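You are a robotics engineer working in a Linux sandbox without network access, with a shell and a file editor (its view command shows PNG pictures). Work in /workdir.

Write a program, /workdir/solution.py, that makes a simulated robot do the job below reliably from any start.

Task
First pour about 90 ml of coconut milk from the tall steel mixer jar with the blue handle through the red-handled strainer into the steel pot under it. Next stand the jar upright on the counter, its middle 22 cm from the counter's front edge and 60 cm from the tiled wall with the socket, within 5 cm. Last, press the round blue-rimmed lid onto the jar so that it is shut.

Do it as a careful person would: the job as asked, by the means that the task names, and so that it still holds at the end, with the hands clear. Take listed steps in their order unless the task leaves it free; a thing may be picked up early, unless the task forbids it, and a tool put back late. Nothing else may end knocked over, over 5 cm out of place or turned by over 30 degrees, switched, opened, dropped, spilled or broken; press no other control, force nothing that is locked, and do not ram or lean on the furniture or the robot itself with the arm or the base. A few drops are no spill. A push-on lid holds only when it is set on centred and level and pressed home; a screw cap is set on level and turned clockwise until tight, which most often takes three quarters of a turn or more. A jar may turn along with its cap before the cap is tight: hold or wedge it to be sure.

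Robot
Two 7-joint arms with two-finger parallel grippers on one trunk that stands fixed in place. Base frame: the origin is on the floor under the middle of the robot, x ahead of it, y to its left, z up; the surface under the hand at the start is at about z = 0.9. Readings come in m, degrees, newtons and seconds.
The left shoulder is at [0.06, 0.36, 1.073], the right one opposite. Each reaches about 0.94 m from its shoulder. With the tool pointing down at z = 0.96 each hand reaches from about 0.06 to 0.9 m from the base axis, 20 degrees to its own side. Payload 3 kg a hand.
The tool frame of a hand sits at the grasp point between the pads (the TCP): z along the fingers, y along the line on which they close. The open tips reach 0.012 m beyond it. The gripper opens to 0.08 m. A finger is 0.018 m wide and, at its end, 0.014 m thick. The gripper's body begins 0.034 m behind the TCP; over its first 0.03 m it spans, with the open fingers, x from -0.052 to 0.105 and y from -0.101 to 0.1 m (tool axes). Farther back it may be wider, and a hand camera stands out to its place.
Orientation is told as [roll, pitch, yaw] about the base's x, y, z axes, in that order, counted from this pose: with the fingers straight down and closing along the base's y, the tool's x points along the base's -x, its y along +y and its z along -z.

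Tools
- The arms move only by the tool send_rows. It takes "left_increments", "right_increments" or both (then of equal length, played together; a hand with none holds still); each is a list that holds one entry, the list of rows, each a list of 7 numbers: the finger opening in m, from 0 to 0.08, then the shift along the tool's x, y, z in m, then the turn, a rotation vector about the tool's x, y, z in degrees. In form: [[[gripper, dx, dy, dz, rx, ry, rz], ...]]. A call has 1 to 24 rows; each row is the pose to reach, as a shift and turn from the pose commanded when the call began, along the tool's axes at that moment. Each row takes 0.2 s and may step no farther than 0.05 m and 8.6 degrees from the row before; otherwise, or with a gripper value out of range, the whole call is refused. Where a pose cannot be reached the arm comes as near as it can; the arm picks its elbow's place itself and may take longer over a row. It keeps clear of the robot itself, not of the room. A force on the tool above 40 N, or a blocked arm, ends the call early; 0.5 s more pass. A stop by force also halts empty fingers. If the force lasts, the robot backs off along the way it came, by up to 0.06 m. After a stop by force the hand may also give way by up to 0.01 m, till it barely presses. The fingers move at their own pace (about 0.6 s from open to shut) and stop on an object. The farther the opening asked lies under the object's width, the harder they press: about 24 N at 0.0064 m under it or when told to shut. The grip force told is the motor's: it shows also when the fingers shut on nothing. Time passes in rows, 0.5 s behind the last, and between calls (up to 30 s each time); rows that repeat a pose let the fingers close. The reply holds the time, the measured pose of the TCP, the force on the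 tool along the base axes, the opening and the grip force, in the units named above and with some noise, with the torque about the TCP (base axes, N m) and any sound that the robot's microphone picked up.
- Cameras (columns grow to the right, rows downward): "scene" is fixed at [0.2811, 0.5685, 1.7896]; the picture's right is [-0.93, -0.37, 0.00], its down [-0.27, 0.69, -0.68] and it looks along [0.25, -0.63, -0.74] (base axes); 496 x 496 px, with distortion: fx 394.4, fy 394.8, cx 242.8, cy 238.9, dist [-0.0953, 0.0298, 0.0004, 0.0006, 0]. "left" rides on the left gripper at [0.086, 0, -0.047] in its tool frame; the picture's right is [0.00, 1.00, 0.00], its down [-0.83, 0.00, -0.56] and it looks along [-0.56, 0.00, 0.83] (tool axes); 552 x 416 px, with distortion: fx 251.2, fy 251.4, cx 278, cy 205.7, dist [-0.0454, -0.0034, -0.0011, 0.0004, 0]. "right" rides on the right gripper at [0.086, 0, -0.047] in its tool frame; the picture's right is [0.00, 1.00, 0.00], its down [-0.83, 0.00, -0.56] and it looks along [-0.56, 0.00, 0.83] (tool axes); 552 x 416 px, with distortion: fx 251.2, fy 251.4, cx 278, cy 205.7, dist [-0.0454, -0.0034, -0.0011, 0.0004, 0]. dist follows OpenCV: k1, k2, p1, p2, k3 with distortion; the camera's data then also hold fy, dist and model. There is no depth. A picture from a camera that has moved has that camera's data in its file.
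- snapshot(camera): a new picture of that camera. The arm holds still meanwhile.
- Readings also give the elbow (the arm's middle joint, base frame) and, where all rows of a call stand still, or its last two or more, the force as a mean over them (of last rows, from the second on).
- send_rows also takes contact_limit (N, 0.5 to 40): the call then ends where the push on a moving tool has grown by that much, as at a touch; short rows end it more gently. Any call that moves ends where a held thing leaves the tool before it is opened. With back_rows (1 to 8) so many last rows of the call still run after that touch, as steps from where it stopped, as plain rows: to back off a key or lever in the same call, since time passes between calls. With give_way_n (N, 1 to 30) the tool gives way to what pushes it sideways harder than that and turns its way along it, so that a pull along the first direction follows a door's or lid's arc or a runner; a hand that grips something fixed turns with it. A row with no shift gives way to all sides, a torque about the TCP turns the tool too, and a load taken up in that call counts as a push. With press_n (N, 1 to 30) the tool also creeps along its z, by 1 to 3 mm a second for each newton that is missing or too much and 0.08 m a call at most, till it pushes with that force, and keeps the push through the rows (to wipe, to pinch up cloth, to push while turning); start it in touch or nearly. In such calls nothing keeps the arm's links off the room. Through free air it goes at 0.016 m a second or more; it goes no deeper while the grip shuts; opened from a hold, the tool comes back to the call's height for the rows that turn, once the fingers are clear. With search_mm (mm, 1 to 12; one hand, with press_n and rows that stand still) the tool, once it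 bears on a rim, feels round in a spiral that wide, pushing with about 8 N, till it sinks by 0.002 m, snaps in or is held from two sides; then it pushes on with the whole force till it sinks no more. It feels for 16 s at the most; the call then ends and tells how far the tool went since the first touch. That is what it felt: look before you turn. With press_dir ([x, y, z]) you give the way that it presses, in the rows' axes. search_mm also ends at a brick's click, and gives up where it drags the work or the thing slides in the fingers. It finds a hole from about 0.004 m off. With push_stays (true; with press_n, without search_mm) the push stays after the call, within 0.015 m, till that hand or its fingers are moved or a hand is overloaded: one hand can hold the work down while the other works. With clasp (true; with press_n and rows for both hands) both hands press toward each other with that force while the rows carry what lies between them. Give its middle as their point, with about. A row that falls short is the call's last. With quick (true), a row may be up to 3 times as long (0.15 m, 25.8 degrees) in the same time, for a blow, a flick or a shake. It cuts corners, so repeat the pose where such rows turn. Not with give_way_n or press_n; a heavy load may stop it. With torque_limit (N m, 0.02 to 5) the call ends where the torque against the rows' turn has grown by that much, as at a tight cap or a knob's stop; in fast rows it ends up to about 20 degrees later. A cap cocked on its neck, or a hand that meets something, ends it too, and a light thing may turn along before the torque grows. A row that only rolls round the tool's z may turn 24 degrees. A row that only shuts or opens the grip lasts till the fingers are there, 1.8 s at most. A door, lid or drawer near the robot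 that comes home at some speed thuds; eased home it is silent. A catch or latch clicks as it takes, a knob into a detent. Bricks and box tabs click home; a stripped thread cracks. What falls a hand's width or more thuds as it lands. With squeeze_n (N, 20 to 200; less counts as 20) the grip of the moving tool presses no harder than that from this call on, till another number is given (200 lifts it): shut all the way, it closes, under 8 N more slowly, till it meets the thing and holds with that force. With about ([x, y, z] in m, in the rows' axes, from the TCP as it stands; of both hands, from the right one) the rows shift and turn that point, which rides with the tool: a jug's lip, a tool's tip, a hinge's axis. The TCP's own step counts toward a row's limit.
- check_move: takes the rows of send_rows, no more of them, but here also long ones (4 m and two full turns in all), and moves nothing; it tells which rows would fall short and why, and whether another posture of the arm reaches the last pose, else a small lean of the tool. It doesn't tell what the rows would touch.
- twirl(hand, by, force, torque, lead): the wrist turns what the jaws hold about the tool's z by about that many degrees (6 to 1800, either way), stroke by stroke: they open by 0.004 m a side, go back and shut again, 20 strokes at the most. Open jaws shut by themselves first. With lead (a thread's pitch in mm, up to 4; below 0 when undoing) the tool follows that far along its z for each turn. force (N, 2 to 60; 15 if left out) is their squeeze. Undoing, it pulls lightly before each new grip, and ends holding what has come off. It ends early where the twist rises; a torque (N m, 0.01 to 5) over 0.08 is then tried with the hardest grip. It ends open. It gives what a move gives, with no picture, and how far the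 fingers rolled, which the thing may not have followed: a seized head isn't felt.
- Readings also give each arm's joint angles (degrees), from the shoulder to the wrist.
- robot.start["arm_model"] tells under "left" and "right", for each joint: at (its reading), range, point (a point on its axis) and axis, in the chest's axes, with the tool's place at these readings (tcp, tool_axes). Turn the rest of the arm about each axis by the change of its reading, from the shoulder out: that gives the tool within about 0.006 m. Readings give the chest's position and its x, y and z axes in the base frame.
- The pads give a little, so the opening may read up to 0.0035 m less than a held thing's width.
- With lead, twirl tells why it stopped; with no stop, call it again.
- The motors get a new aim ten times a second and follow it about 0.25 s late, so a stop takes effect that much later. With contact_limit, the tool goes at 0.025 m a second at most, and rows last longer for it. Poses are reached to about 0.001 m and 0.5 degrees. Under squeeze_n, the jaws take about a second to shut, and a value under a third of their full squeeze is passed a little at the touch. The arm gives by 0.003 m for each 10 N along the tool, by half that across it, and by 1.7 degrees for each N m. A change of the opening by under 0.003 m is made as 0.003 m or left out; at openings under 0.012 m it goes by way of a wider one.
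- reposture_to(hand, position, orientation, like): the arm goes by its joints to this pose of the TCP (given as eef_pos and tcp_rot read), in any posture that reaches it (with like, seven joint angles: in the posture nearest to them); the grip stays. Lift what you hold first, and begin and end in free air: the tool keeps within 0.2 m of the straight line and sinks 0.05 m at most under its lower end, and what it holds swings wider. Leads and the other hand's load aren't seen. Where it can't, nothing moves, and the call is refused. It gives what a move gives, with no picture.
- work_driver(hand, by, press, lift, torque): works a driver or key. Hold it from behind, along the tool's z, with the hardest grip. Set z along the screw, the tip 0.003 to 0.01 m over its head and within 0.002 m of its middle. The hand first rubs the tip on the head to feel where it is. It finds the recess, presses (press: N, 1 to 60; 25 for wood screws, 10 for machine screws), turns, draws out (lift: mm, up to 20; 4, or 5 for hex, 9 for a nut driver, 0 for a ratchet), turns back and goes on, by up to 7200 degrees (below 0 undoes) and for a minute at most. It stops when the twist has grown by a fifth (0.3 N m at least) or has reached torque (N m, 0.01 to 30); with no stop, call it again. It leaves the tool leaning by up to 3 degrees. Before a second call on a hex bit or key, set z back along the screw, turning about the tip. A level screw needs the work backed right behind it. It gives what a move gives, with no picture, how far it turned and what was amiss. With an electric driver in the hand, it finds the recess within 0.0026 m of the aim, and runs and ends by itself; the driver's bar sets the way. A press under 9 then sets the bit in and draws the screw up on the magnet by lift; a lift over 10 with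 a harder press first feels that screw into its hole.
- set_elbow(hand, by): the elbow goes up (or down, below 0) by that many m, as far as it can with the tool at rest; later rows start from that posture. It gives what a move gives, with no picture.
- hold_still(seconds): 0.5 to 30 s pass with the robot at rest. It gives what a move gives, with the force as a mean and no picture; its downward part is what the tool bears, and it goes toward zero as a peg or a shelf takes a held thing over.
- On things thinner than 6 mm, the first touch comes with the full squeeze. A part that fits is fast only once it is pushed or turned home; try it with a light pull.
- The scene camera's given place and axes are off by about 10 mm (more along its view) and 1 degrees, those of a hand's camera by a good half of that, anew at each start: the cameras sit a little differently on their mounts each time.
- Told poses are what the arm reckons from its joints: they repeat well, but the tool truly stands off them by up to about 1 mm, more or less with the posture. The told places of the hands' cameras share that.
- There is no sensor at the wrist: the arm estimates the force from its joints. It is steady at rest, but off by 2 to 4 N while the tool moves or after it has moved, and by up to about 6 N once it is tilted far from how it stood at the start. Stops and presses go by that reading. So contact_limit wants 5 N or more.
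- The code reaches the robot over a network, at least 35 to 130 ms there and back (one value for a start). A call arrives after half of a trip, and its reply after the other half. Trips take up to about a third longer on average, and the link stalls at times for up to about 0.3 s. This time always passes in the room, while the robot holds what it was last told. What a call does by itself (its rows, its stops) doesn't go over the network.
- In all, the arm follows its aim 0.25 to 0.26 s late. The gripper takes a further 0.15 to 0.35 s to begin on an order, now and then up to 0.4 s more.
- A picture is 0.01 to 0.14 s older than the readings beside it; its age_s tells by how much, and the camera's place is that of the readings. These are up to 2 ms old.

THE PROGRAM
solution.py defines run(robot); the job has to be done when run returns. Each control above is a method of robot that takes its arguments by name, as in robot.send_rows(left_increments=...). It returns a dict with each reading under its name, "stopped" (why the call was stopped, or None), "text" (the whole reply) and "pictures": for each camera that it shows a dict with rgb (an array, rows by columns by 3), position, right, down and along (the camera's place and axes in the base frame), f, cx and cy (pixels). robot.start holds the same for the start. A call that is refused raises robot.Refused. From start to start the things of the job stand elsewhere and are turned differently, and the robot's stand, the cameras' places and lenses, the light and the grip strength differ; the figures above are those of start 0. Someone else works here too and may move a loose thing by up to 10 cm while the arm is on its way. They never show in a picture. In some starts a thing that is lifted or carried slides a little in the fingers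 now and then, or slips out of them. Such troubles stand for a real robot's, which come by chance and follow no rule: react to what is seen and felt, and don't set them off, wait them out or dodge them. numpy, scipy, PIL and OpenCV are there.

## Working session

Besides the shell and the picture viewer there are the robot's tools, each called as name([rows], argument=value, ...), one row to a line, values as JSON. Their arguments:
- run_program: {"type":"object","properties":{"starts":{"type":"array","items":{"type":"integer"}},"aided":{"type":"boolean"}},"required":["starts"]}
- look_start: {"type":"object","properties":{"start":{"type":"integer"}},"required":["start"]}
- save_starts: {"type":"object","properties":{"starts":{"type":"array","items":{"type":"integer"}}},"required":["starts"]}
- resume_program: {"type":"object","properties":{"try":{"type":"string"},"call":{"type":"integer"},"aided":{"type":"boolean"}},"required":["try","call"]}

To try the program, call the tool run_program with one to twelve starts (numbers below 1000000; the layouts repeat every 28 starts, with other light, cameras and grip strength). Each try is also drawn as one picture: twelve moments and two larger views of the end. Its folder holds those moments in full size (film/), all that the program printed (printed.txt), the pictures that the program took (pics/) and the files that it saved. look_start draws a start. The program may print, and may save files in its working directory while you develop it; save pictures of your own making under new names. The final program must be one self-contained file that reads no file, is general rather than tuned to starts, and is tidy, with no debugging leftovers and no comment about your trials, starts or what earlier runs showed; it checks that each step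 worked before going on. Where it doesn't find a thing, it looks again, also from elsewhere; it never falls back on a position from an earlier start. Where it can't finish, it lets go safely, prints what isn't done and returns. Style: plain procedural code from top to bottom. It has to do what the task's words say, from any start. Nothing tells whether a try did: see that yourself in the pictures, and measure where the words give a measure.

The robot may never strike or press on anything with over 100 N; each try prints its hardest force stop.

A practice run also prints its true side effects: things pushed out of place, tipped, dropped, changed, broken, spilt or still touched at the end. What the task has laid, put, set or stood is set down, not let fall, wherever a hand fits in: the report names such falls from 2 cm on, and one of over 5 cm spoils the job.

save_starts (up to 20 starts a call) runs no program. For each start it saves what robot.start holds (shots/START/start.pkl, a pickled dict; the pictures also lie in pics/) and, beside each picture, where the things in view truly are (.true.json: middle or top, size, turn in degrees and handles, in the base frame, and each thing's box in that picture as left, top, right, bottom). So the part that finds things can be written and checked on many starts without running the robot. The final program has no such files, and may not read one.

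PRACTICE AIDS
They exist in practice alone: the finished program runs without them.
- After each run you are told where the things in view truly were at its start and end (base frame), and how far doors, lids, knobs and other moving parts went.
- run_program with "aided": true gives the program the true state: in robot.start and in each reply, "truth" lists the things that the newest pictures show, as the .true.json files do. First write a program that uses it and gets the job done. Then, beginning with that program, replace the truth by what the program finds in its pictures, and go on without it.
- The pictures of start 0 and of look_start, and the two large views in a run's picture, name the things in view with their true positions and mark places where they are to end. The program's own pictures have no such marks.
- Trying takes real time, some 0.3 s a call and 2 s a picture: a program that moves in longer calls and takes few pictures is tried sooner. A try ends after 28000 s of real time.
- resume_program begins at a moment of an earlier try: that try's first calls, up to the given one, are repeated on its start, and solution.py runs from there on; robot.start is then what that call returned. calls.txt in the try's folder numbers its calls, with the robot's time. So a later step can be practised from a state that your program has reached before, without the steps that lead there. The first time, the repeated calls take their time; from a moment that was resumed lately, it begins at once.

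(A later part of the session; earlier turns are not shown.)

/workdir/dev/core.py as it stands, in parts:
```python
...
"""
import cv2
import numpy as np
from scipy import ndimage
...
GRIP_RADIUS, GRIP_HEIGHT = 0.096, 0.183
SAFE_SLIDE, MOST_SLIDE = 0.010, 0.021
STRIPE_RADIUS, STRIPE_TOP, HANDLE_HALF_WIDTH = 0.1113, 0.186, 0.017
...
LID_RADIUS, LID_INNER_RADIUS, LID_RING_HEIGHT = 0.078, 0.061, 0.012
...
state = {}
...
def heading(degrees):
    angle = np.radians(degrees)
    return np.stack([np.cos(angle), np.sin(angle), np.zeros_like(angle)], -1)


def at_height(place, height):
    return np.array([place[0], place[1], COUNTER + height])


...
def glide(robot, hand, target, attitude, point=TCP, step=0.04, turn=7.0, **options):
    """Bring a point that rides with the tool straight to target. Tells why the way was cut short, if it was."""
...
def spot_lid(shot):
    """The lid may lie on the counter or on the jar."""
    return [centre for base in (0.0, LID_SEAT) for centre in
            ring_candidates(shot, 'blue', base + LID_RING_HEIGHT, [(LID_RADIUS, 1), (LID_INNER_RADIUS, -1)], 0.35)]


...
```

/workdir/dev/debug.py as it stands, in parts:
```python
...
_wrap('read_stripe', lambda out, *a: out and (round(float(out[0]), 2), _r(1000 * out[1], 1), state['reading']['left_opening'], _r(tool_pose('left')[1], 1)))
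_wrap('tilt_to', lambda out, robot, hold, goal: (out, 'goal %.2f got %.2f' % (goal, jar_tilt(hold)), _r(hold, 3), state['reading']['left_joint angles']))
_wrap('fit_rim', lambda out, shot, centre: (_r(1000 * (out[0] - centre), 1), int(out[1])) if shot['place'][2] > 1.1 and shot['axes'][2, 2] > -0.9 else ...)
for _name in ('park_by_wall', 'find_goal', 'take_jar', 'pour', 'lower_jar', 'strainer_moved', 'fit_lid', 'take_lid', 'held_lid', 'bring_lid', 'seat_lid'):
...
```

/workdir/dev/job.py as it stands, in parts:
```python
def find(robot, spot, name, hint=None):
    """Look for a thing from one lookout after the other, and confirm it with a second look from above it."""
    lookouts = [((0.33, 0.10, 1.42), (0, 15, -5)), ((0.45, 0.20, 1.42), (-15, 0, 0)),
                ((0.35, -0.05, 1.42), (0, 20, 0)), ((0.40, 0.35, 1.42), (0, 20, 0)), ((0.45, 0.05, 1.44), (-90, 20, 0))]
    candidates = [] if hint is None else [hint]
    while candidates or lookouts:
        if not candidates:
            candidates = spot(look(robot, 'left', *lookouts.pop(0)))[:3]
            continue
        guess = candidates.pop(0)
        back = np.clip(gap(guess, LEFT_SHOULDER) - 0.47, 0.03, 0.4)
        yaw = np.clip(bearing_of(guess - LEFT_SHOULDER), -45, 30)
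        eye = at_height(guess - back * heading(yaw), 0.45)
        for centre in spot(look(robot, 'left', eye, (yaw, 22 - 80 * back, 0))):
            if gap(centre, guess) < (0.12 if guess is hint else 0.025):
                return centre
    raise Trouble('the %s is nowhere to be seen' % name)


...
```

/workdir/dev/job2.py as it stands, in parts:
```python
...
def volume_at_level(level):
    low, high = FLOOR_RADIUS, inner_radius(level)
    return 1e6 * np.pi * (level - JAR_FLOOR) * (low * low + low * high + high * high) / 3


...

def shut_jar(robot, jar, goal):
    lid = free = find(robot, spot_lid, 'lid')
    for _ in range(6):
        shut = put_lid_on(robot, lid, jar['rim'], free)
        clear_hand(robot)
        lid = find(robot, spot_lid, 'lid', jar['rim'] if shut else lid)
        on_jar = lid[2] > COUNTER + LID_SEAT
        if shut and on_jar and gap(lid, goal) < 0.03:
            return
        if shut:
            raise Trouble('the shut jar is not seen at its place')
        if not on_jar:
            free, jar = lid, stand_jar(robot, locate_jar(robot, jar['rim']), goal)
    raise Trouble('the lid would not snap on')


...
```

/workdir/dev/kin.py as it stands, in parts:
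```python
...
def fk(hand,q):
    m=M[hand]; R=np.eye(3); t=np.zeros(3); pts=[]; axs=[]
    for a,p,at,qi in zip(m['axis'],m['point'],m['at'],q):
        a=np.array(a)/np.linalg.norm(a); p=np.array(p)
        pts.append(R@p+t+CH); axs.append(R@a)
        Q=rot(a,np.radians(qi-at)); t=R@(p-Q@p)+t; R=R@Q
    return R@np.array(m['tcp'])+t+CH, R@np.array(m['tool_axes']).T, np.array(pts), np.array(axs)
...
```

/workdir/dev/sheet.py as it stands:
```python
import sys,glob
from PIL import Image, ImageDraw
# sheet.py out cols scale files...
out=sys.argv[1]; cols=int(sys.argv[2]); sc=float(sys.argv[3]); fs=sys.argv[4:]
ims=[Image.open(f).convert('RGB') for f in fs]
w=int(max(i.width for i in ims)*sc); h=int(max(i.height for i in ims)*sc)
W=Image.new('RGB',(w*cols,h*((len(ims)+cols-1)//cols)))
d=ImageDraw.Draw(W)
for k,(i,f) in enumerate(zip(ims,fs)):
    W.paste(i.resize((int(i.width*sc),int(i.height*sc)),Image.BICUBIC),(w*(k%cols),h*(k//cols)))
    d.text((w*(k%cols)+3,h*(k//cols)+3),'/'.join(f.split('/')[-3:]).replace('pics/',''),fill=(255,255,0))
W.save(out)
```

```bash
cd /workdir/dev; python - <<'EOF'
def sub(path, old, new):
    s=open(path).read(); assert s.count(old)==1,(path,old,s.count(old)); open(path,'w').write(s.replace(old,new))
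sub('core.py','(LID_INNER_RADIUS, -1)], 0.35)]','(LID_INNER_RADIUS, -1)], 0.26)]')
sub('job.py','''    candidates = [] if hint is None else [hint]
''','''    candidates = [] if hint is None else [hint]
    asides = itertools.cycle((0.0, 0.1, 0.05))
''')
sub('job.py','eye = at_height(guess - back * heading(yaw), 0.45)','eye = at_height(guess - back * heading(yaw) + next(asides) * heading(yaw + 90), 0.45)')
sub('core.py','import cv2\n','import itertools\n\nimport cv2\n')
sub('debug.py',"state['reading']['left_joint angles']))\n_wrap('fit_rim'","state['reading']['left_joint angles'], 'elbow', state['reading']['left_elbow']))\n_wrap('fit_rim'")
EOF
python - <<'EOF'
import kin, numpy as np
for q in ([-39.4, 56.8, 79.2, 81.8, -128.2, 23.7, -14.3],[30.1, 31.0, -26.9, 90.2, -28.1, -22.4, -51.8]):
    p,R,pts,ax=kin.fk('left',q); print(p.round(3)); print(pts.round(3))
EOF
grep -n "read_stripe\|tilt_to" ../runs/022_start5/log.txt | cut -c1-100 | sed -n 8,32p
```

```text
[0.848 0.152 1.232]
[[0.06  0.36  1.073]
 [0.06  0.36  1.073]
 [0.264 0.528 1.246]
 [0.322 0.471 1.233]
 [0.669 0.287 1.25 ]
 [0.669 0.287 1.25 ]
 [0.753 0.177 1.251]]
[0.847 0.153 1.229]
[[0.06  0.36  1.073]
 [0.06  0.36  1.073]
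 [0.201 0.278 1.344]
 [0.274 0.279 1.306]
 [0.652 0.261 1.199]
 [0.652 0.261 1.199]
 [0.752 0.178 1.248]]
21:126 read_stripe (2.51, [18.3, -2.5], 0.0571, [-198.8, 0.2, 0.9])
23:128 read_stripe (4.03, [17.9, -2.0], 0.0574, [-198.7, -0.2, -2.7])
24:134 read_stripe (3.87, [17.8, -2.0], 0.0574, [-104.7, -0.1, 25.4])
26:136 read_stripe (3.88, [17.8, -2.0], 0.0574, [-104.7, -0.1, 25.9])
27:140 read_stripe (3.09, [18.1, -1.5], 0.0571, [-104.7, -0.2, 62.8])
28:143 read_stripe (0.82, [18.5, 1.5], 0.0571, [-104.6, 0.1, 65.9])
29:144 read_stripe (0.84, [18.5, 1.5], 0.0571, [-105.0, -0.2, 70.9])
31:145 read_stripe (0.82, [18.5, 1.5], 0.0571, [-104.9, -0.1, 70.9])
32:149 read_stripe (0.87, [18.6, 1.5], 0.0571, [-104.9, 0.1, 74.1])
33:152 read_stripe (0.92, [18.5, 1.5], 0.0571, [-104.9, 0.1, 76.8])
34:155 read_stripe (0.94, [18.6, 1.5], 0.0571, [-104.9, 0.2, 78.6])
35:158 read_stripe (0.94, [18.6, 1.5], 0.0571, [-104.9, 0.1, 79.0])
36:162 read_stripe (0.94, [18.6, 1.5], 0.0571, [-104.9, 0.1, 79.1])
37:167 read_stripe (0.93, [18.6, 1.5], 0.0571, [-104.9, 0.1, 79.1])
38:171 read_stripe (0.93, [18.6, 1.5], 0.0571, [-104.9, 0.1, 79.1])
39:171 tilt_to (True, 'goal 80.17 got 80.16', {'side': 1, 'bearing': -108.769, 'upright': -0.135, 'l
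40:173 read_stripe (0.82, [18.6, 1.5], 0.0571, [-104.7, 0.0, 71.1])
41:177 read_stripe (0.78, [18.6, 1.5], 0.0571, [-104.8, 0.1, 68.1])
42:179 read_stripe (0.57, [18.6, 5.0], 0.0568, [-104.5, 0.0, 66.0])
43:182 read_stripe (0.75, [18.5, 5.0], 0.0568, [-105.0, 0.0, 30.0])
45:189 read_stripe (1.78, [18.5, 5.0], 0.0565, [-49.9, 0.1, -1.0])
46:191 read_stripe (2.29, [18.6, 5.5], 0.0565, [-49.6, 0.0, -2.2])
48:194 read_stripe (2.32, [18.6, 5.5], 0.0565, [-50.2, 0.0, -2.5])
```

View /workdir/runs/022_start5/film.png

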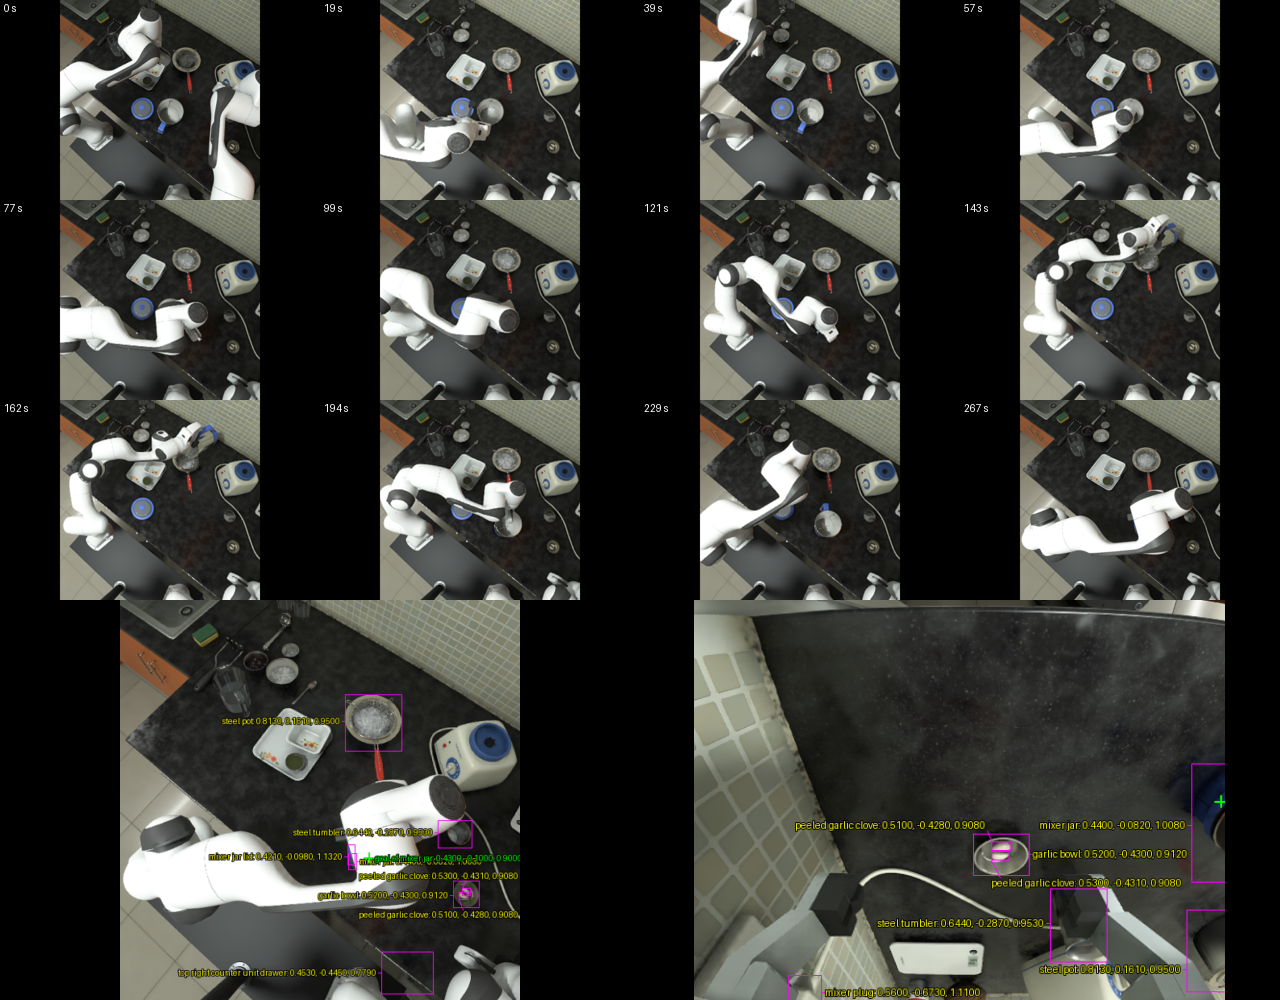

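```bash
cd /workdir/dev; python - <<'EOF'
def sub(path, old, new):
    s=open(path).read(); assert s.count(old)==1,(path,old,s.count(old)); open(path,'w').write(s.replace(old,new))
sub('core.py','SAFE_SLIDE, MOST_SLIDE = 0.010, 0.021','SAFE_SLIDE, MOST_SLIDE = 0.008, 0.021')
sub('job2.py','''        shut_jar(robot, jar, goal)
    except''','''        shut_jar(robot, jar, goal)
        glide(robot, 'left', np.array([0.45, 0.3, 1.35]), np.zeros(3))
    except''')
EOF
cat > brief.py <<'EOF'
import re, sys, glob, numpy as np
for f in ('core.py','job.py','job2.py'): exec(open('/workdir/dev/'+f).read())
for run in sorted(glob.glob('/workdir/runs/%s_start*'%sys.argv[1]), key=lambda r:int(r.split('start')[1])):
    txt=open(run+'/log.txt').read()
    L=[float(x)*1000 for x in re.findall(r"'level': ([\d.]+)",txt)]
    t=re.findall(r"tilt_to \((\w+), 'goal ([\d.]+) got ([\d.]+)",txt)
    q=[(eval(x)[0],eval(x)[4],eval(x)[5]) for x in re.findall(r"tilt_to .*\}, (\[[^\]]*\])",txt)]
    zs=[];
    for l in txt.splitlines():
        m=re.match(r'(\d+) read_stripe \(([-\d.]+), \[[-\d.]+, ([-\d.]+)\], ([\d.]+), \[.*, ([-\d.]+)\]',l)
        if m:
            z=float(m[3])
            if float(m[4])>0.07: zs.append('|'); last=None
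            elif last is None or abs(z-last)>1.6: zs.append('%.0f@%.0f'%(z,float(m[5]))); last=z
    ev=[l[:90] for l in txt.splitlines() if re.search(r"RAISED|left the|strainer_moved True|reach|take_jar None|measure_jar \(None|read_stripe None|take_lid False|seat_lid False|pour False|thud",l)]
    exp=np.interp(volume_at_level(L[0]/1000)-90,[volume_at_level(x) for x in np.arange(.045,.07,.0001)],np.arange(45,70,.1)[:250])
    print(run.split('/')[-1],'L',np.round(L,1).tolist(),'exp %.1f'%exp,[(a[0],b,c) for a,b,c in t],'q',q,'z',*zs,'presses',txt.count('press_n'),'finds',txt.count(' find '),'end',txt.splitlines()[-1].split()[0],*ev,open(run+'/printed.txt').read().strip())
EOF
cd ..; cat dev/core.py dev/job.py dev/job2.py dev/debug.py > solution.py; python dev/brief.py 022
```

```text
Traceback (most recent call last):
  File "/workdir/dev/brief.py", line 16, in <module>
    exp=np.interp(volume_at_level(L[0]/1000)-90,[volume_at_level(x) for x in np.arange(.045,.07,.0001)],np.arange(45,70,.1)[:250])
ValueError: fp and xp are not of the same length.
```

run_program(starts=[11,102,107,108,111,112,113,115,118,119,120,124])

```text
start 11: the program ran to its end; ended at 215 s after 155 calls; force stops 0; side effects: none; picture: runs/023_start11/film.png
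truly, at the start (base frame, m): mixer jar middle [0.409, -0.02, 1.008], turned -53.0 degrees; steel pot middle [0.813, 0.161, 0.95], turned -90.0 degrees; black granite counter top [0.7, 0.1, 0.9], turned -90.0 degrees; square bowl middle [0.641, 0.317, 0.932], turned -78.0 degrees; chilli paste bowl middle [0.535, 0.297, 0.918], turned -90.0 degrees; strainer middle [0.747, 0.106, 0.976], turned -139.0 degrees; square plate middle [0.596, 0.356, 0.908], turned -85.0 degrees; steel tumbler middle [0.644, -0.287, 0.953], turned -90.0 degrees; coconut pulp middle [0.811, 0.16, 0.967]; mixer jar lid middle [0.36, 0.2, 0.925], turned -90.0 degrees; peeled garlic clove middle [0.51, -0.428, 0.908]; garlic bowl middle [0.52, -0.43, 0.912], turned -90.0 degrees; peeled garlic clove middle [0.53, -0.431, 0.908]
truly, at the end (base frame, m): mixer jar middle [0.441, -0.089, 1.008], turned 41.0 degrees; steel pot middle [0.813, 0.161, 0.95], turned -90.0 degrees; black granite counter top [0.7, 0.1, 0.9], turned -90.0 degrees; socket switch middle [0.482, -0.68, 1.109], turned to 8.0 degrees (shut -8.0, open 8.0); mixer plug middle [0.56, -0.673, 1.11], turned -180.0 degrees; peeled garlic clove middle [0.51, -0.428, 0.908]; garlic bowl middle [0.52, -0.43, 0.912], turned -90.0 degrees; peeled garlic clove middle [0.53, -0.431, 0.908]; mixer jar lid middle [0.422, -0.105, 1.132], turned -90.0 degrees; steel tumbler middle [0.644, -0.287, 0.953], turned -90.0 degrees; chilli paste bowl middle [0.535, 0.297, 0.918], turned -90.0 degrees
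truly, parts that move: socket switch turns from -8 (shut) to 8 (open) degrees: 8 at the start, 8 to 8 on the way, 8 at the end; mixer speed dial turns from 0 (shut) to 105 (open) degrees: -0 at the start, -0 to -0 on the way, -0 at the end; mixer reset button slides from 0 (shut) to 3 (open) mm: -0 at the start, -0 to -0 on the way, -0 at the end; mixer coupler turns from 0 (shut) to 360 (open) degrees: -0 at the start, -0 to -0 on the way, -0 at the end

start 102: the program ran to its end; ended at 213 s after 164 calls; force stops 0; side effects: none; picture: runs/023_start102/film.png
truly, at the start (base frame, m): mixer jar middle [0.455, 0.045, 1.008], turned -96.0 degrees; steel pot middle [0.813, 0.211, 0.95], turned -90.0 degrees; black granite counter top [0.7, 0.15, 0.9], turned -90.0 degrees; steel tumbler middle [0.644, -0.237, 0.953], turned -90.0 degrees; square bowl middle [0.641, 0.367, 0.932], turned -79.0 degrees; chilli paste bowl middle [0.535, 0.347, 0.918], turned -90.0 degrees; square plate middle [0.596, 0.406, 0.908], turned -85.0 degrees
truly, at the end (base frame, m): mixer jar middle [0.436, -0.034, 1.008], turned 40.0 degrees; steel pot middle [0.813, 0.211, 0.95], turned -90.0 degrees; black granite counter top [0.7, 0.15, 0.9], turned -90.0 degrees; mixer plug middle [0.56, -0.623, 1.11], turned 180.0 degrees; peeled garlic clove middle [0.51, -0.378, 0.908]; garlic bowl middle [0.52, -0.38, 0.912], turned -90.0 degrees; peeled garlic clove middle [0.53, -0.381, 0.908]; top right counter unit drawer middle [0.453, -0.395, 0.779], slid to 0.0 (shut 0.0, open 0.475); mixer jar lid middle [0.417, -0.05, 1.132], turned -90.0 degrees; steel tumbler middle [0.644, -0.237, 0.953], turned -90.0 degrees; chilli paste bowl middle [0.535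, 0.347, 0.918], turned -90.0 degrees
truly, parts that move: socket switch turns from -8 (shut) to 8 (open) degrees: 8 at the start, 8 to 8 on the way, 8 at the end; mixer speed dial turns from 0 (shut) to 105 (open) degrees: -0 at the start, -0 to -0 on the way, -0 at the end; mixer reset button slides from 0 (shut) to 3 (open) mm: -0 at the start, -0 to -0 on the way, -0 at the end; mixer coupler turns from 0 (shut) to 360 (open) degrees: -0 at the start, -0 to -0 on the way, -0 at the end; top right counter unit drawer slides from 0 (shut) to 475 (open) mm: 0 at the start, 0 to 0 on the way, 0 at the end

start 107: the program ran to its end; ended at 94 s after 72 calls; force stops 0; side effects: jar tipped; picture: runs/023_start107/film.png
truly, at the start (base frame, m): mixer jar middle [0.39, 0.007, 1.008], turned -74.0 degrees; steel pot middle [0.813, 0.211, 0.95], turned -90.0 degrees; black granite counter top [0.7, 0.15, 0.9], turned -90.0 degrees; mixer jar lid middle [0.36, 0.25, 0.925], turned -90.0 degrees; chilli paste bowl middle [0.535, 0.347, 0.918], turned -90.0 degrees; square bowl middle [0.641, 0.367, 0.932], turned -78.0 degrees; steel tumbler middle [0.644, -0.237, 0.953], turned -90.0 degrees; square plate middle [0.596, 0.406, 0.908], turned -85.0 degrees; strainer middle [0.747, 0.156, 0.976], turned -139.0 degrees; peeled garlic clove middle [0.51, -0.378, 0.908]; garlic bowl middle [0.52, -0.38, 0.912], turned -90.0 degrees
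truly, at the end (base frame, m): mixer jar middle [0.419, -0.091, 0.994], turned -74.0 degrees; steel pot middle [0.813, 0.211, 0.95], turned -90.0 degrees; black granite counter top [0.7, 0.15, 0.9], turned -90.0 degrees; socket switch middle [0.482, -0.63, 1.109], turned to 8.0 degrees (shut -8.0, open 8.0); peeled garlic clove middle [0.51, -0.378, 0.908]; mixer plug middle [0.56, -0.623, 1.11], turned -180.0 degrees; garlic bowl middle [0.52, -0.38, 0.912], turned -90.0 degrees; peeled garlic clove middle [0.53, -0.381, 0.908]; top right counter unit drawer middle [0.453, -0.395, 0.779], slid to 0.0 (shut 0.0, open 0.475); steel tumbler middle [0.644, -0.237, 0.953], turned -90.0 degrees
truly, parts that move: socket switch turns from -8 (shut) to 8 (open) degrees: 8 at the start, 8 to 8 on the way, 8 at the end; mixer speed dial turns from 0 (shut) to 105 (open) degrees: -0 at the start, -0 to -0 on the way, -0 at the end; top right counter unit drawer slides from 0 (shut) to 475 (open) mm: 0 at the start, 0 to 0 on the way, 0 at the end
Not done: pouring the milk, standing the jar at its place, shutting the jar (the jar is nowhere to be seen).

start 108: the program ran to its end; ended at 213 s after 155 calls; force stops 0; side effects: none; picture: runs/023_start108/film.png
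truly, at the start (base frame, m): mixer jar middle [0.409, -0.016, 1.008], turned -97.0 degrees; steel pot middle [0.813, 0.161, 0.95], turned -90.0 degrees; black granite counter top [0.7, 0.1, 0.9], turned -90.0 degrees; steel tumbler middle [0.644, -0.287, 0.953], turned -90.0 degrees; chilli paste bowl middle [0.535, 0.297, 0.918], turned -90.0 degrees; square bowl middle [0.641, 0.317, 0.932], turned -79.0 degrees; square plate middle [0.596, 0.356, 0.908], turned -85.0 degrees; mixer speed dial middle [0.824, -0.156, 0.989], turned to -0.0 degrees (shut 0.0, open 105.0); mixer jar lid middle [0.36, 0.2, 0.925], turned -90.0 degrees
truly, at the end (base frame, m): mixer jar middle [0.442, -0.071, 1.008], turned 40.0 degrees; steel pot middle [0.813, 0.161, 0.95], turned -90.0 degrees; black granite counter top [0.7, 0.1, 0.9], turned -90.0 degrees; socket switch middle [0.482, -0.68, 1.109], turned to 8.0 degrees (shut -8.0, open 8.0); peeled garlic clove middle [0.51, -0.428, 0.908]; garlic bowl middle [0.52, -0.43, 0.912], turned -90.0 degrees; peeled garlic clove middle [0.53, -0.431, 0.908]; mixer plug middle [0.56, -0.673, 1.11], turned 180.0 degrees; top right counter unit drawer middle [0.453, -0.445, 0.779], slid to 0.0 (shut 0.0, open 0.475); mixer jar lid middle [0.423, -0.087, 1.132], turned -90.0 degrees; steel tumbler middle [0.644, -0.287, 0.953], turned -90.0 degrees; chilli paste bowl middle [0.535, 0.297, 0.918], turned -90.0 degrees
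truly, parts that move: mixer speed dial turns from 0 (shut) to 105 (open) degrees: -0 at the start, -0 to -0 on the way, -0 at the end; socket switch turns from -8 (shut) to 8 (open) degrees: 8 at the start, 8 to 8 on the way, 8 at the end; mixer reset button slides from 0 (shut) to 3 (open) mm: -0 at the start, -0 to -0 on the way, -0 at the end; mixer coupler turns from 0 (shut) to 360 (open) degrees: -0 at the start, -0 to -0 on the way, -0 at the end; top right counter unit drawer slides from 0 (shut) to 475 (open) mm: 0 at the start, 0 to 0 on the way, 0 at the end

start 111: the program ran to its end; ended at 222 s after 158 calls; force stops 0; side effects: none; picture: runs/023_start111/film.png
truly, at the start (base frame, m): mixer jar middle [0.397, -0.049, 1.008], turned -62.0 degrees; steel pot middle [0.813, 0.161, 0.95], turned -90.0 degrees; black granite counter top [0.7, 0.1, 0.9], turned -90.0 degrees; steel tumbler middle [0.644, -0.287, 0.953], turned -90.0 degrees; jar safety pin middle [0.893, -0.17, 1.079], slid to -0.0 (shut 0.0, open 0.004); mixer speed dial middle [0.824, -0.156, 0.989], turned to -0.0 degrees (shut 0.0, open 105.0); peeled garlic clove middle [0.53, -0.431, 0.908]; garlic bowl middle [0.52, -0.43, 0.912], turned -90.0 degrees; peeled garlic clove middle [0.51, -0.428, 0.908]; mixer coupler middle [0.928, -0.202, 1.084], turned to -0.0 degrees (shut 0.0, open 360.0); mixer cord middle [0.797, -0.323, 0.918]; strainer middle [0.747, 0.106, 0.976], turned -139.0 degrees; chilli paste bowl middle [0.535, 0.297, 0.918], turned -90.0 degrees; square bowl middle [0.641, 0.317, 0.932], turned -78.0 degrees; mixer jar lid middle [0.36, 0.2, 0.925], turned -90.0 degrees
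truly, at the end (base frame, m): mixer jar middle [0.439, -0.099, 1.008], turned 40.0 degrees; steel pot middle [0.813, 0.161, 0.95], turned -90.0 degrees; black granite counter top [0.7, 0.1, 0.9], turned -90.0 degrees; mixer plug middle [0.56, -0.673, 1.11], turned -180.0 degrees; peeled garlic clove middle [0.51, -0.428, 0.908]; garlic bowl middle [0.52, -0.43, 0.912], turned -90.0 degrees; peeled garlic clove middle [0.53, -0.431, 0.908]; mixer jar lid middle [0.42, -0.115, 1.132], turned -90.0 degrees; steel tumbler middle [0.644, -0.287, 0.953], turned -90.0 degrees; chilli paste bowl middle [0.535, 0.297, 0.918], turned -90.0 degrees
truly, parts that move: jar safety pin slides from 0 (shut) to 4 (open) mm: -0 at the start, -0 to -0 on the way, -0 at the end; mixer speed dial turns from 0 (shut) to 105 (open) degrees: -0 at the start, -0 to -0 on the way, -0 at the end; mixer coupler turns from 0 (shut) to 360 (open) degrees: -0 at the start, -0 to -0 on the way, -0 at the end; socket switch turns from -8 (shut) to 8 (open) degrees: 8 at the start, 8 to 8 on the way, 8 at the end; mixer reset button slides from 0 (shut) to 3 (open) mm: -0 at the start, -0 to -0 on the way, -0 at the end

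start 112: the program ran to its end; ended at 461 s after 325 calls; force stops 0; side effects: none; picture: runs/023_start112/film.png
truly, at the start (base frame, m): mixer jar middle [0.411, -0.024, 1.008], turned -84.0 degrees; steel pot middle [0.813, 0.161, 0.95], turned -90.0 degrees; black granite counter top [0.7, 0.1, 0.9], turned -90.0 degrees; steel tumbler middle [0.644, -0.287, 0.953], turned -90.0 degrees; mixer speed dial middle [0.824, -0.156, 0.989], turned to -0.0 degrees (shut 0.0, open 105.0); mixer coupler middle [0.928, -0.202, 1.084], turned to -0.0 degrees (shut 0.0, open 360.0); chilli paste bowl middle [0.535, 0.297, 0.918], turned -90.0 degrees; mixer jar lid middle [0.36, 0.2, 0.925], turned -90.0 degrees
truly, at the end (base frame, m): mixer jar middle [0.443, -0.081, 1.008], turned 40.0 degrees; steel pot middle [0.813, 0.161, 0.95], turned -90.0 degrees; black granite counter top [0.7, 0.1, 0.9], turned -90.0 degrees; socket switch middle [0.482, -0.68, 1.109], turned to 8.0 degrees (shut -8.0, open 8.0); peeled garlic clove middle [0.51, -0.428, 0.908]; mixer plug middle [0.56, -0.673, 1.11], turned 180.0 degrees; garlic bowl middle [0.52, -0.43, 0.912], turned -90.0 degrees; peeled garlic clove middle [0.53, -0.431, 0.908]; mixer jar lid middle [0.424, -0.097, 1.132], turned -90.0 degrees; steel tumbler middle [0.644, -0.287, 0.953], turned -90.0 degrees; chilli paste bowl middle [0.535, 0.297, 0.918], turned -90.0 degrees
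truly, parts that move: mixer speed dial turns from 0 (shut) to 105 (open) degrees: -0 at the start, -0 to -0 on the way, -0 at the end; mixer coupler turns from 0 (shut) to 360 (open) degrees: -0 at the start, -0 to -0 on the way, -0 at the end; socket switch turns from -8 (shut) to 8 (open) degrees: 8 at the start, 8 to 8 on the way, 8 at the end; mixer reset button slides from 0 (shut) to 3 (open) mm: -0 at the start, -0 to -0 on the way, -0 at the end

start 113: the program ran to its end; ended at 282 s after 205 calls; force stops 0; side effects: none; picture: runs/023_start113/film.png
truly, at the start (base frame, m): mixer jar middle [0.42, -0.018, 1.008], turned 162.0 degrees; steel pot middle [0.813, 0.161, 0.95], turned -90.0 degrees; black granite counter top [0.7, 0.1, 0.9], turned -90.0 degrees; steel tumbler middle [0.644, -0.287, 0.953], turned -90.0 degrees; jar safety pin middle [0.892, -0.17, 1.079], slid to -0.0 (shut 0.0, open 0.004); mixer speed dial middle [0.824, -0.156, 0.989], turned to -0.0 degrees (shut 0.0, open 105.0); mixer jar lid middle [0.36, 0.2, 0.925], turned -90.0 degrees; chilli paste bowl middle [0.535, 0.297, 0.918], turned -90.0 degrees
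truly, at the end (base frame, m): mixer jar middle [0.442, -0.08, 1.008], turned 40.0 degrees; steel pot middle [0.814, 0.161, 0.95], turned -90.0 degrees; black granite counter top [0.7, 0.1, 0.9], turned -90.0 degrees; socket switch middle [0.482, -0.68, 1.109], turned to 8.0 degrees (shut -8.0, open 8.0); peeled garlic clove middle [0.51, -0.428, 0.908]; mixer plug middle [0.56, -0.673, 1.11], turned 180.0 degrees; garlic bowl middle [0.52, -0.43, 0.912], turned -90.0 degrees; peeled garlic clove middle [0.53, -0.431, 0.908]; mixer jar lid middle [0.423, -0.096, 1.132], turned -90.0 degrees; steel tumbler middle [0.644, -0.287, 0.953], turned -90.0 degrees; chilli paste bowl middle [0.535, 0.297, 0.918], turned -90.0 degrees
truly, parts that move: jar safety pin slides from 0 (shut) to 4 (open) mm: -0 at the start, -0 to -0 on the way, -0 at the end; mixer speed dial turns from 0 (shut) to 105 (open) degrees: -0 at the start, -0 to -0 on the way, -0 at the end; socket switch turns from -8 (shut) to 8 (open) degrees: 8 at the start, 8 to 8 on the way, 8 at the end; mixer reset button slides from 0 (shut) to 3 (open) mm: -0 at the start, -0 to -0 on the way, -0 at the end; mixer coupler turns from 0 (shut) to 360 (open) degrees: -0 at the start, -0 to -0 on the way, -0 at the end

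start 115: the program ran to its end; ended at 403 s after 295 calls; force stops 0; side effects: none; picture: runs/023_start115/film.png
truly, at the start (base frame, m): mixer jar middle [0.477, -0.005, 1.008], turned 165.0 degrees; steel pot middle [0.863, 0.161, 0.95], turned -90.0 degrees; black granite counter top [0.75, 0.1, 0.9], turned -90.0 degrees; chilli paste bowl middle [0.585, 0.297, 0.918], turned -90.0 degrees; square bowl middle [0.691, 0.317, 0.932], turned -78.0 degrees; square plate middle [0.646, 0.356, 0.908], turned -85.0 degrees; strainer middle [0.797, 0.106, 0.976], turned -139.0 degrees; mixer jar lid middle [0.41, 0.2, 0.925], turned -90.0 degrees; coconut pulp middle [0.861, 0.16, 0.967]; steel tumbler middle [0.694, -0.287, 0.953], turned -90.0 degrees
truly, at the end (base frame, m): mixer jar middle [0.49, -0.098, 1.008], turned 41.0 degrees; steel pot middle [0.863, 0.161, 0.95], turned -90.0 degrees; black granite counter top [0.75, 0.1, 0.9], turned -90.0 degrees; socket switch middle [0.532, -0.68, 1.109], turned to 8.0 degrees (shut -8.0, open 8.0); mixer plug middle [0.61, -0.673, 1.11], turned -180.0 degrees; peeled garlic clove middle [0.56, -0.428, 0.908]; garlic bowl middle [0.57, -0.43, 0.912], turned -90.0 degrees; peeled garlic clove middle [0.58, -0.431, 0.908]; top right counter unit drawer middle [0.503, -0.445, 0.779], slid to 0.0 (shut 0.0, open 0.475); mixer jar lid middle [0.471, -0.114, 1.132], turned -90.0 degrees
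truly, parts that move: socket switch turns from -8 (shut) to 8 (open) degrees: 8 at the start, 8 to 8 on the way, 8 at the end; mixer speed dial turns from 0 (shut) to 105 (open) degrees: -0 at the start, -0 to -0 on the way, -0 at the end; mixer reset button slides from 0 (shut) to 3 (open) mm: -0 at the start, -0 to -0 on the way, -0 at the end; mixer coupler turns from 0 (shut) to 360 (open) degrees: -0 at the start, -0 to -0 on the way, -0 at the end; top right counter unit drawer slides from 0 (shut) to 475 (open) mm: 0 at the start, 0 to 0 on the way, 0 at the end

start 118: the program ran to its end; ended at 224 s after 158 calls; force stops 0; side effects: none; picture: runs/023_start118/film.png
truly, at the start (base frame, m): mixer jar middle [0.411, 0.009, 1.008], turned -90.0 degrees; steel pot middle [0.813, 0.211, 0.95], turned -90.0 degrees; black granite counter top [0.7, 0.15, 0.9], turned -90.0 degrees; steel tumbler middle [0.644, -0.237, 0.953], turned -90.0 degrees; chilli paste bowl middle [0.535, 0.347, 0.918], turned -90.0 degrees; mixer jar lid middle [0.36, 0.25, 0.925], turned -90.0 degrees; square bowl middle [0.641, 0.367, 0.932], turned -79.0 degrees; square plate middle [0.596, 0.406, 0.908], turned -85.0 degrees
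truly, at the end (base frame, m): mixer jar middle [0.441, -0.038, 1.008], turned 41.0 degrees; steel pot middle [0.813, 0.211, 0.95], turned -90.0 degrees; black granite counter top [0.7, 0.15, 0.9], turned -90.0 degrees; mixer plug middle [0.56, -0.623, 1.11], turned 180.0 degrees; peeled garlic clove middle [0.51, -0.378, 0.908]; garlic bowl middle [0.52, -0.38, 0.912], turned -90.0 degrees; peeled garlic clove middle [0.53, -0.381, 0.908]; top right counter unit drawer middle [0.453, -0.395, 0.779], slid to 0.0 (shut 0.0, open 0.475); mixer jar lid middle [0.423, -0.055, 1.132], turned -90.0 degrees; steel tumbler middle [0.644, -0.237, 0.953], turned -90.0 degrees; chilli paste bowl middle [0.535, 0.347, 0.918], turned -90.0 degrees
truly, parts that move: socket switch turns from -8 (shut) to 8 (open) degrees: 8 at the start, 8 to 8 on the way, 8 at the end; mixer speed dial turns from 0 (shut) to 105 (open) degrees: -0 at the start, -0 to -0 on the way, -0 at the end; mixer reset button slides from 0 (shut) to 3 (open) mm: -0 at the start, -0 to -0 on the way, -0 at the end; jar safety pin slides from 0 (shut) to 4 (open) mm: -0 at the start, -0 to -0 on the way, -0 at the end; mixer coupler turns from 0 (shut) to 360 (open) degrees: -0 at the start, -0 to -0 on the way, -0 at the end; top right counter unit drawer slides from 0 (shut) to 475 (open) mm: 0 at the start, 0 to 0 on the way, 0 at the end

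start 119: the program ran to its end; ended at 284 s after 205 calls; force stops 0; side effects: none; picture: runs/023_start119/film.png
truly, at the start (base frame, m): mixer jar middle [0.388, 0.01, 1.008], turned -160.0 degrees; steel pot middle [0.813, 0.161, 0.95], turned -90.0 degrees; black granite counter top [0.7, 0.1, 0.9], turned -90.0 degrees; square bowl middle [0.641, 0.317, 0.932], turned -78.0 degrees; chilli paste bowl middle [0.535, 0.297, 0.918], turned -90.0 degrees; steel tumbler middle [0.644, -0.287, 0.953], turned -90.0 degrees; square plate middle [0.596, 0.356, 0.908], turned -85.0 degrees; strainer middle [0.747, 0.106, 0.976], turned -139.0 degrees; mixer speed dial middle [0.824, -0.156, 0.989], turned to -0.0 degrees (shut 0.0, open 105.0); mixer jar lid middle [0.36, 0.2, 0.925], turned -90.0 degrees
truly, at the end (base frame, m): mixer jar middle [0.445, -0.093, 1.008], turned 40.0 degrees; steel pot middle [0.813, 0.161, 0.95], turned -90.0 degrees; black granite counter top [0.7, 0.1, 0.9], turned -90.0 degrees; socket switch middle [0.482, -0.68, 1.109], turned to 8.0 degrees (shut -8.0, open 8.0); mixer plug middle [0.56, -0.673, 1.11], turned -180.0 degrees; peeled garlic clove middle [0.51, -0.428, 0.908]; garlic bowl middle [0.52, -0.43, 0.912], turned -90.0 degrees; peeled garlic clove middle [0.53, -0.431, 0.908]; mixer jar lid middle [0.426, -0.109, 1.132], turned -90.0 degrees; steel tumbler middle [0.644, -0.287, 0.953], turned -90.0 degrees; chilli paste bowl middle [0.535, 0.297, 0.918], turned -90.0 degrees
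truly, parts that move: mixer speed dial turns from 0 (shut) to 105 (open) degrees: -0 at the start, -0 to -0 on the way, -0 at the end; socket switch turns from -8 (shut) to 8 (open) degrees: 8 at the start, 8 to 8 on the way, 8 at the end; mixer reset button slides from 0 (shut) to 3 (open) mm: -0 at the start, -0 to -0 on the way, -0 at the end; mixer coupler turns from 0 (shut) to 360 (open) degrees: -0 at the start, -0 to -0 on the way, -0 at the end

start 120: the program ran to its end; ended at 215 s after 162 calls; force stops 0; side effects: none; picture: runs/023_start120/film.png
truly, at the start (base frame, m): mixer jar middle [0.413, 0.06, 1.008], turned -17.0 degrees; steel pot middle [0.813, 0.211, 0.95], turned -90.0 degrees; black granite counter top [0.7, 0.15, 0.9], turned -90.0 degrees; square bowl middle [0.641, 0.367, 0.932], turned -79.0 degrees; chilli paste bowl middle [0.535, 0.347, 0.918], turned -90.0 degrees; square plate middle [0.596, 0.406, 0.908], turned -85.0 degrees; strainer middle [0.747, 0.156, 0.976], turned -139.0 degrees; steel tumbler middle [0.644, -0.237, 0.953], turned -90.0 degrees
truly, at the end (base frame, m): mixer jar middle [0.44, -0.026, 1.008], turned 41.0 degrees; steel pot middle [0.813, 0.211, 0.95], turned -90.0 degrees; black granite counter top [0.7, 0.15, 0.9], turned -90.0 degrees; socket switch middle [0.482, -0.63, 1.109], turned to 8.0 degrees (shut -8.0, open 8.0); peeled garlic clove middle [0.51, -0.378, 0.908]; garlic bowl middle [0.52, -0.38, 0.912], turned -90.0 degrees; mixer plug middle [0.56, -0.623, 1.11], turned 180.0 degrees; peeled garlic clove middle [0.53, -0.381, 0.908]; top right counter unit drawer middle [0.453, -0.395, 0.779], slid to 0.0 (shut 0.0, open 0.475); mixer jar lid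 middle [0.421, -0.043, 1.132], turned -90.0 degrees; steel tumbler middle [0.644, -0.237, 0.953], turned -90.0 degrees; chilli paste bowl middle [0.535, 0.347, 0.918], turned -90.0 degrees
truly, parts that move: socket switch turns from -8 (shut) to 8 (open) degrees: 8 at the start, 8 to 8 on the way, 8 at the end; mixer speed dial turns from 0 (shut) to 105 (open) degrees: -0 at the start, -0 to -0 on the way, -0 at the end; mixer reset button slides from 0 (shut) to 3 (open) mm: -0 at the start, -0 to -0 on the way, -0 at the end; mixer coupler turns from 0 (shut) to 360 (open) degrees: -0 at the start, -0 to -0 on the way, -0 at the end; top right counter unit drawer slides from 0 (shut) to 475 (open) mm: 0 at the start, 0 to 0 on the way, 0 at the end

start 124: the program ran to its end; ended at 356 s after 258 calls; force stops 0; side effects: none; picture: runs/023_start124/film.png
truly, at the start (base frame, m): mixer jar middle [0.417, 0.003, 1.008], turned -166.0 degrees; steel pot middle [0.813, 0.161, 0.95], turned -90.0 degrees; black granite counter top [0.7, 0.1, 0.9], turned -90.0 degrees; steel tumbler middle [0.644, -0.287, 0.953], turned -90.0 degrees; chilli paste bowl middle [0.535, 0.297, 0.918], turned -90.0 degrees; square bowl middle [0.641, 0.317, 0.932], turned -79.0 degrees
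truly, at the end (base frame, m): mixer jar middle [0.441, -0.076, 1.008], turned 39.0 degrees; steel pot middle [0.813, 0.161, 0.95], turned -90.0 degrees; black granite counter top [0.7, 0.1, 0.9], turned -90.0 degrees; socket switch middle [0.482, -0.68, 1.109], turned to 8.0 degrees (shut -8.0, open 8.0); peeled garlic clove middle [0.51, -0.428, 0.908]; garlic bowl middle [0.52, -0.43, 0.912], turned -90.0 degrees; peeled garlic clove middle [0.53, -0.431, 0.908]; top right counter unit drawer middle [0.453, -0.445, 0.779], slid to 0.0 (shut 0.0, open 0.475); mixer jar lid middle [0.422, -0.092, 1.132], turned -90.0 degrees; steel tumbler middle [0.644, -0.287, 0.953], turned -90.0 degrees; chilli paste bowl middle [0.535, 0.297, 0.918], turned -90.0 degrees
truly, parts that move: socket switch turns from -8 (shut) to 8 (open) degrees: 8 at the start, 8 to 8 on the way, 8 at the end; mixer speed dial turns from 0 (shut) to 105 (open) degrees: -0 at the start, -0 to -0 on the way, -0 at the end; jar safety pin slides from 0 (shut) to 4 (open) mm: -0 at the start, -0 to -0 on the way, -0 at the end; mixer reset button slides from 0 (shut) to 3 (open) mm: -0 at the start, -0 to -0 on the way, -0 at the end; mixer coupler turns from 0 (shut) to 360 (open) degrees: -0 at the start, -0 to -0 on the way, -0 at the end; top right counter unit drawer slides from 0 (shut) to 475 (open) mm: 0 at the start, 0 to 0 on the way, 0 at the end
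```

```bash
cd /workdir; sed -i 's/^    exp=.*/    xs=np.arange(.045,.07,.0001); exp=1000*np.interp(volume_at_level(L[0]\/1000)-90,volume_at_level(xs),xs)/' dev/brief.py; python dev/brief.py 022 | cut -c1-250; python dev/brief.py 023; cat runs/023_start107/log.txt | cut -c1-220; python dev/sheet.py /tmp/a.png 3 0.9 $(ls runs/023_start107/pics/*_left.png | tail -11 | head -6)
```

```text
022_start2 L [58.6, 51.2] exp 50.3 [('T', '81.21', '81.44')] q [(30.1, -28.1, -22.4)] z | -0@0 2@-2 presses 2 finds 5 end 218 
022_start5 L [60.3, 60.2, 53.4] exp 52.0 [('T', '80.17', '80.16')] q [(-39.4, -128.2, 23.7)] z | -2@-0 | -2@1 2@66 5@66 presses 2 finds 7 end 267 
022_start11 L [57.5, 47.2] exp 49.1 [('T', '81.97', '81.76')] q [(30.8, -33.3, -21.6)] z | -1@0 presses 0 finds 4 end 197 197 find RAISED Trouble('the lid is nowhere to be seen') Not done: shutting the jar (the lid is nowhere to be seen).
022_start13 L [58.0, 48.9] exp 49.6 [('T', '81.65', '81.43')] q [(36.2, -31.4, -24.7)] z | -1@0 1@-0 presses 2 finds 5 end 213 
022_start15 L [58.4, 58.5, 49.0] exp 50.0 [('T', '81.37', '81.17')] q [(36.2, -45.0, -23.2)] z | -2@-0 | -2@1 presses 2 finds 7 end 286 
022_start17 L [59.8, 52.2] exp 51.5 [('T', '80.47', '80.69')] q [(30.8, -28.4, -22.5)] z | -2@1 2@66 4@-1 presses 2 finds 5 end 223 
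022_start21 L [59.7, 52.5] exp 51.4 [('T', '80.52', '80.50')] q [(22.8, -19.6, -22.1)] z | -1@0 presses 2 finds 5 end 200 
022_start25 L [58.6, 49.0] exp 50.2 [('T', '81.27', '81.57')] q [(25.3, -12.7, -23.6)] z | -2@0 presses 2 finds 5 end 214 
023_start11 L [58.0, 49.1] exp 49.6 [('T', '81.64', '81.48')] q [(30.1, -34.4, -20.3)] z | -0@0 presses 2 finds 5 end 212 
023_start102 L [58.8, 48.4] exp 50.4 [('T', '81.13', '81.57')] q [(29.1, -30.1, -21.9)] z | -2@0 4@28 14@-3 presses 2 finds 5 end 210 
023_start107 L [59.1] exp 50.8 [] q [] z | -1@0 presses 0 finds 3 end 90 64 send ('stopped in row 4 (left hand): the held thing left the tool; the commanded pose i 90 find RAISED Trouble('the jar is nowhere to be seen') Not done: pouring the milk, standing the jar at its place, shutting the jar (the jar is nowhere to be seen).
023_start108 L [58.1, 50.6] exp 49.7 [('T', '81.58', '81.65')] q [(30.9, -24.8, -23.0)] z | -2@0 presses 2 finds 5 end 210 
023_start111 L [57.2, 43.6] exp 48.7 [('T', '82.25', '82.47')] q [(33.7, -31.2, -23.1)] z | -0@0 presses 2 finds 5 end 218 
023_start112 L [59.1, 59.6, 59.2, 59.3, 59.5, 51.7] exp 50.7 [('T', '80.91', '81.08')] q [(37.2, -32.4, -26.2)] z | -2@0 5@24 | 1@0 | 12@1 | -1@0 10@-4 | -1@0 4@66 10@68 presses 2 finds 13 end 458 73 pour False 138 send ('stopped in row 4 (left hand): the held thing left the tool; the commanded pose  
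023_start113 L [57.8, 57.6, 47.1] exp 49.4 [('T', '81.75', '81.55')] q [(45.8, -46.1, -28.2)] z | 0@0 | -2@0 4@26 6@76 10@-1 presses 2 finds 7 end 279 
023_start115 L [59.4, 59.1, 59.3, 59.4, 50.0] exp 51.0 [('T', '80.74', '80.75')] q [(-0.7, -77.4, -3.3)] z | 24@-0 | 0@-0 | -2@0 | -1@-0 4@29 8@-4 presses 2 finds 11 end 400 189 pour False 
023_start118 L [59.0, 51.0] exp 50.7 [('T', '80.96', '80.87')] q [(23.6, -22.1, -20.5)] z | -1@0 1@77 presses 2 finds 5 end 222 
023_start119 L [58.0, 56.8, 47.0] exp 49.6 [('T', '81.65', '81.86')] q [(20.8, -8.5, -23.5)] z | -1@-0 | -2@0 presses 2 finds 7 end 280 
023_start120 L [59.8, 50.6] exp 51.4 [('T', '80.48', '80.61')] q [(16.9, -17.0, -18.3)] z | -2@1 presses 2 finds 5 end 212 
023_start124 L [57.8, 57.6, 57.7, 46.9] exp 49.4 [('T', '81.78', '81.90')] q [(34.3, -38.6, -22.9)] z | -2@0 | 18@0 | -2@0 presses 5 finds 9 end 353 
8 park_by_wall [[0.3802, -0.6389, 0.9], [0.0002, -1.0, 0.0]]
14 find ('jar', [0.384, 0.03, 1.1135])
29 measure_jar ({'rim': [0.38415, 0.03125, 1.1135], 'bearing': 286.34414, 'level': 0.05914}, [-0.2, -3.4, -5.8, -7.7, 5.5, -4.6])
38 find_goal [0.4308, -0.0389, 0.9]
45 find ('pot with the strainer', [0.812, 0.212, 1.0])
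54 fit_rim ([-1.3, 1.0, -3.3], 87)
58 read_stripe (-0.12, [14.4, -2.5], 0.08, [-163.7, 0.1, 0.0])
62 read_stripe (1.1, [18.1, -1.0], 0.057, [-163.6, 0.0, 0.5])
62 take_jar {'side': 1, 'bearing': -73.6559, 'upright': -0.1212, 'lean': 1.2178, 'stripe': [0.0181, -0.001]}
64 send ('stopped in row 4 (left hand): the held thing left the tool; the commanded pose is now the measured one', None, [0.4104, -0.0589, 1.1752], 0.047, [])
90 find RAISED Trouble('the jar is nowhere to be seen')
```

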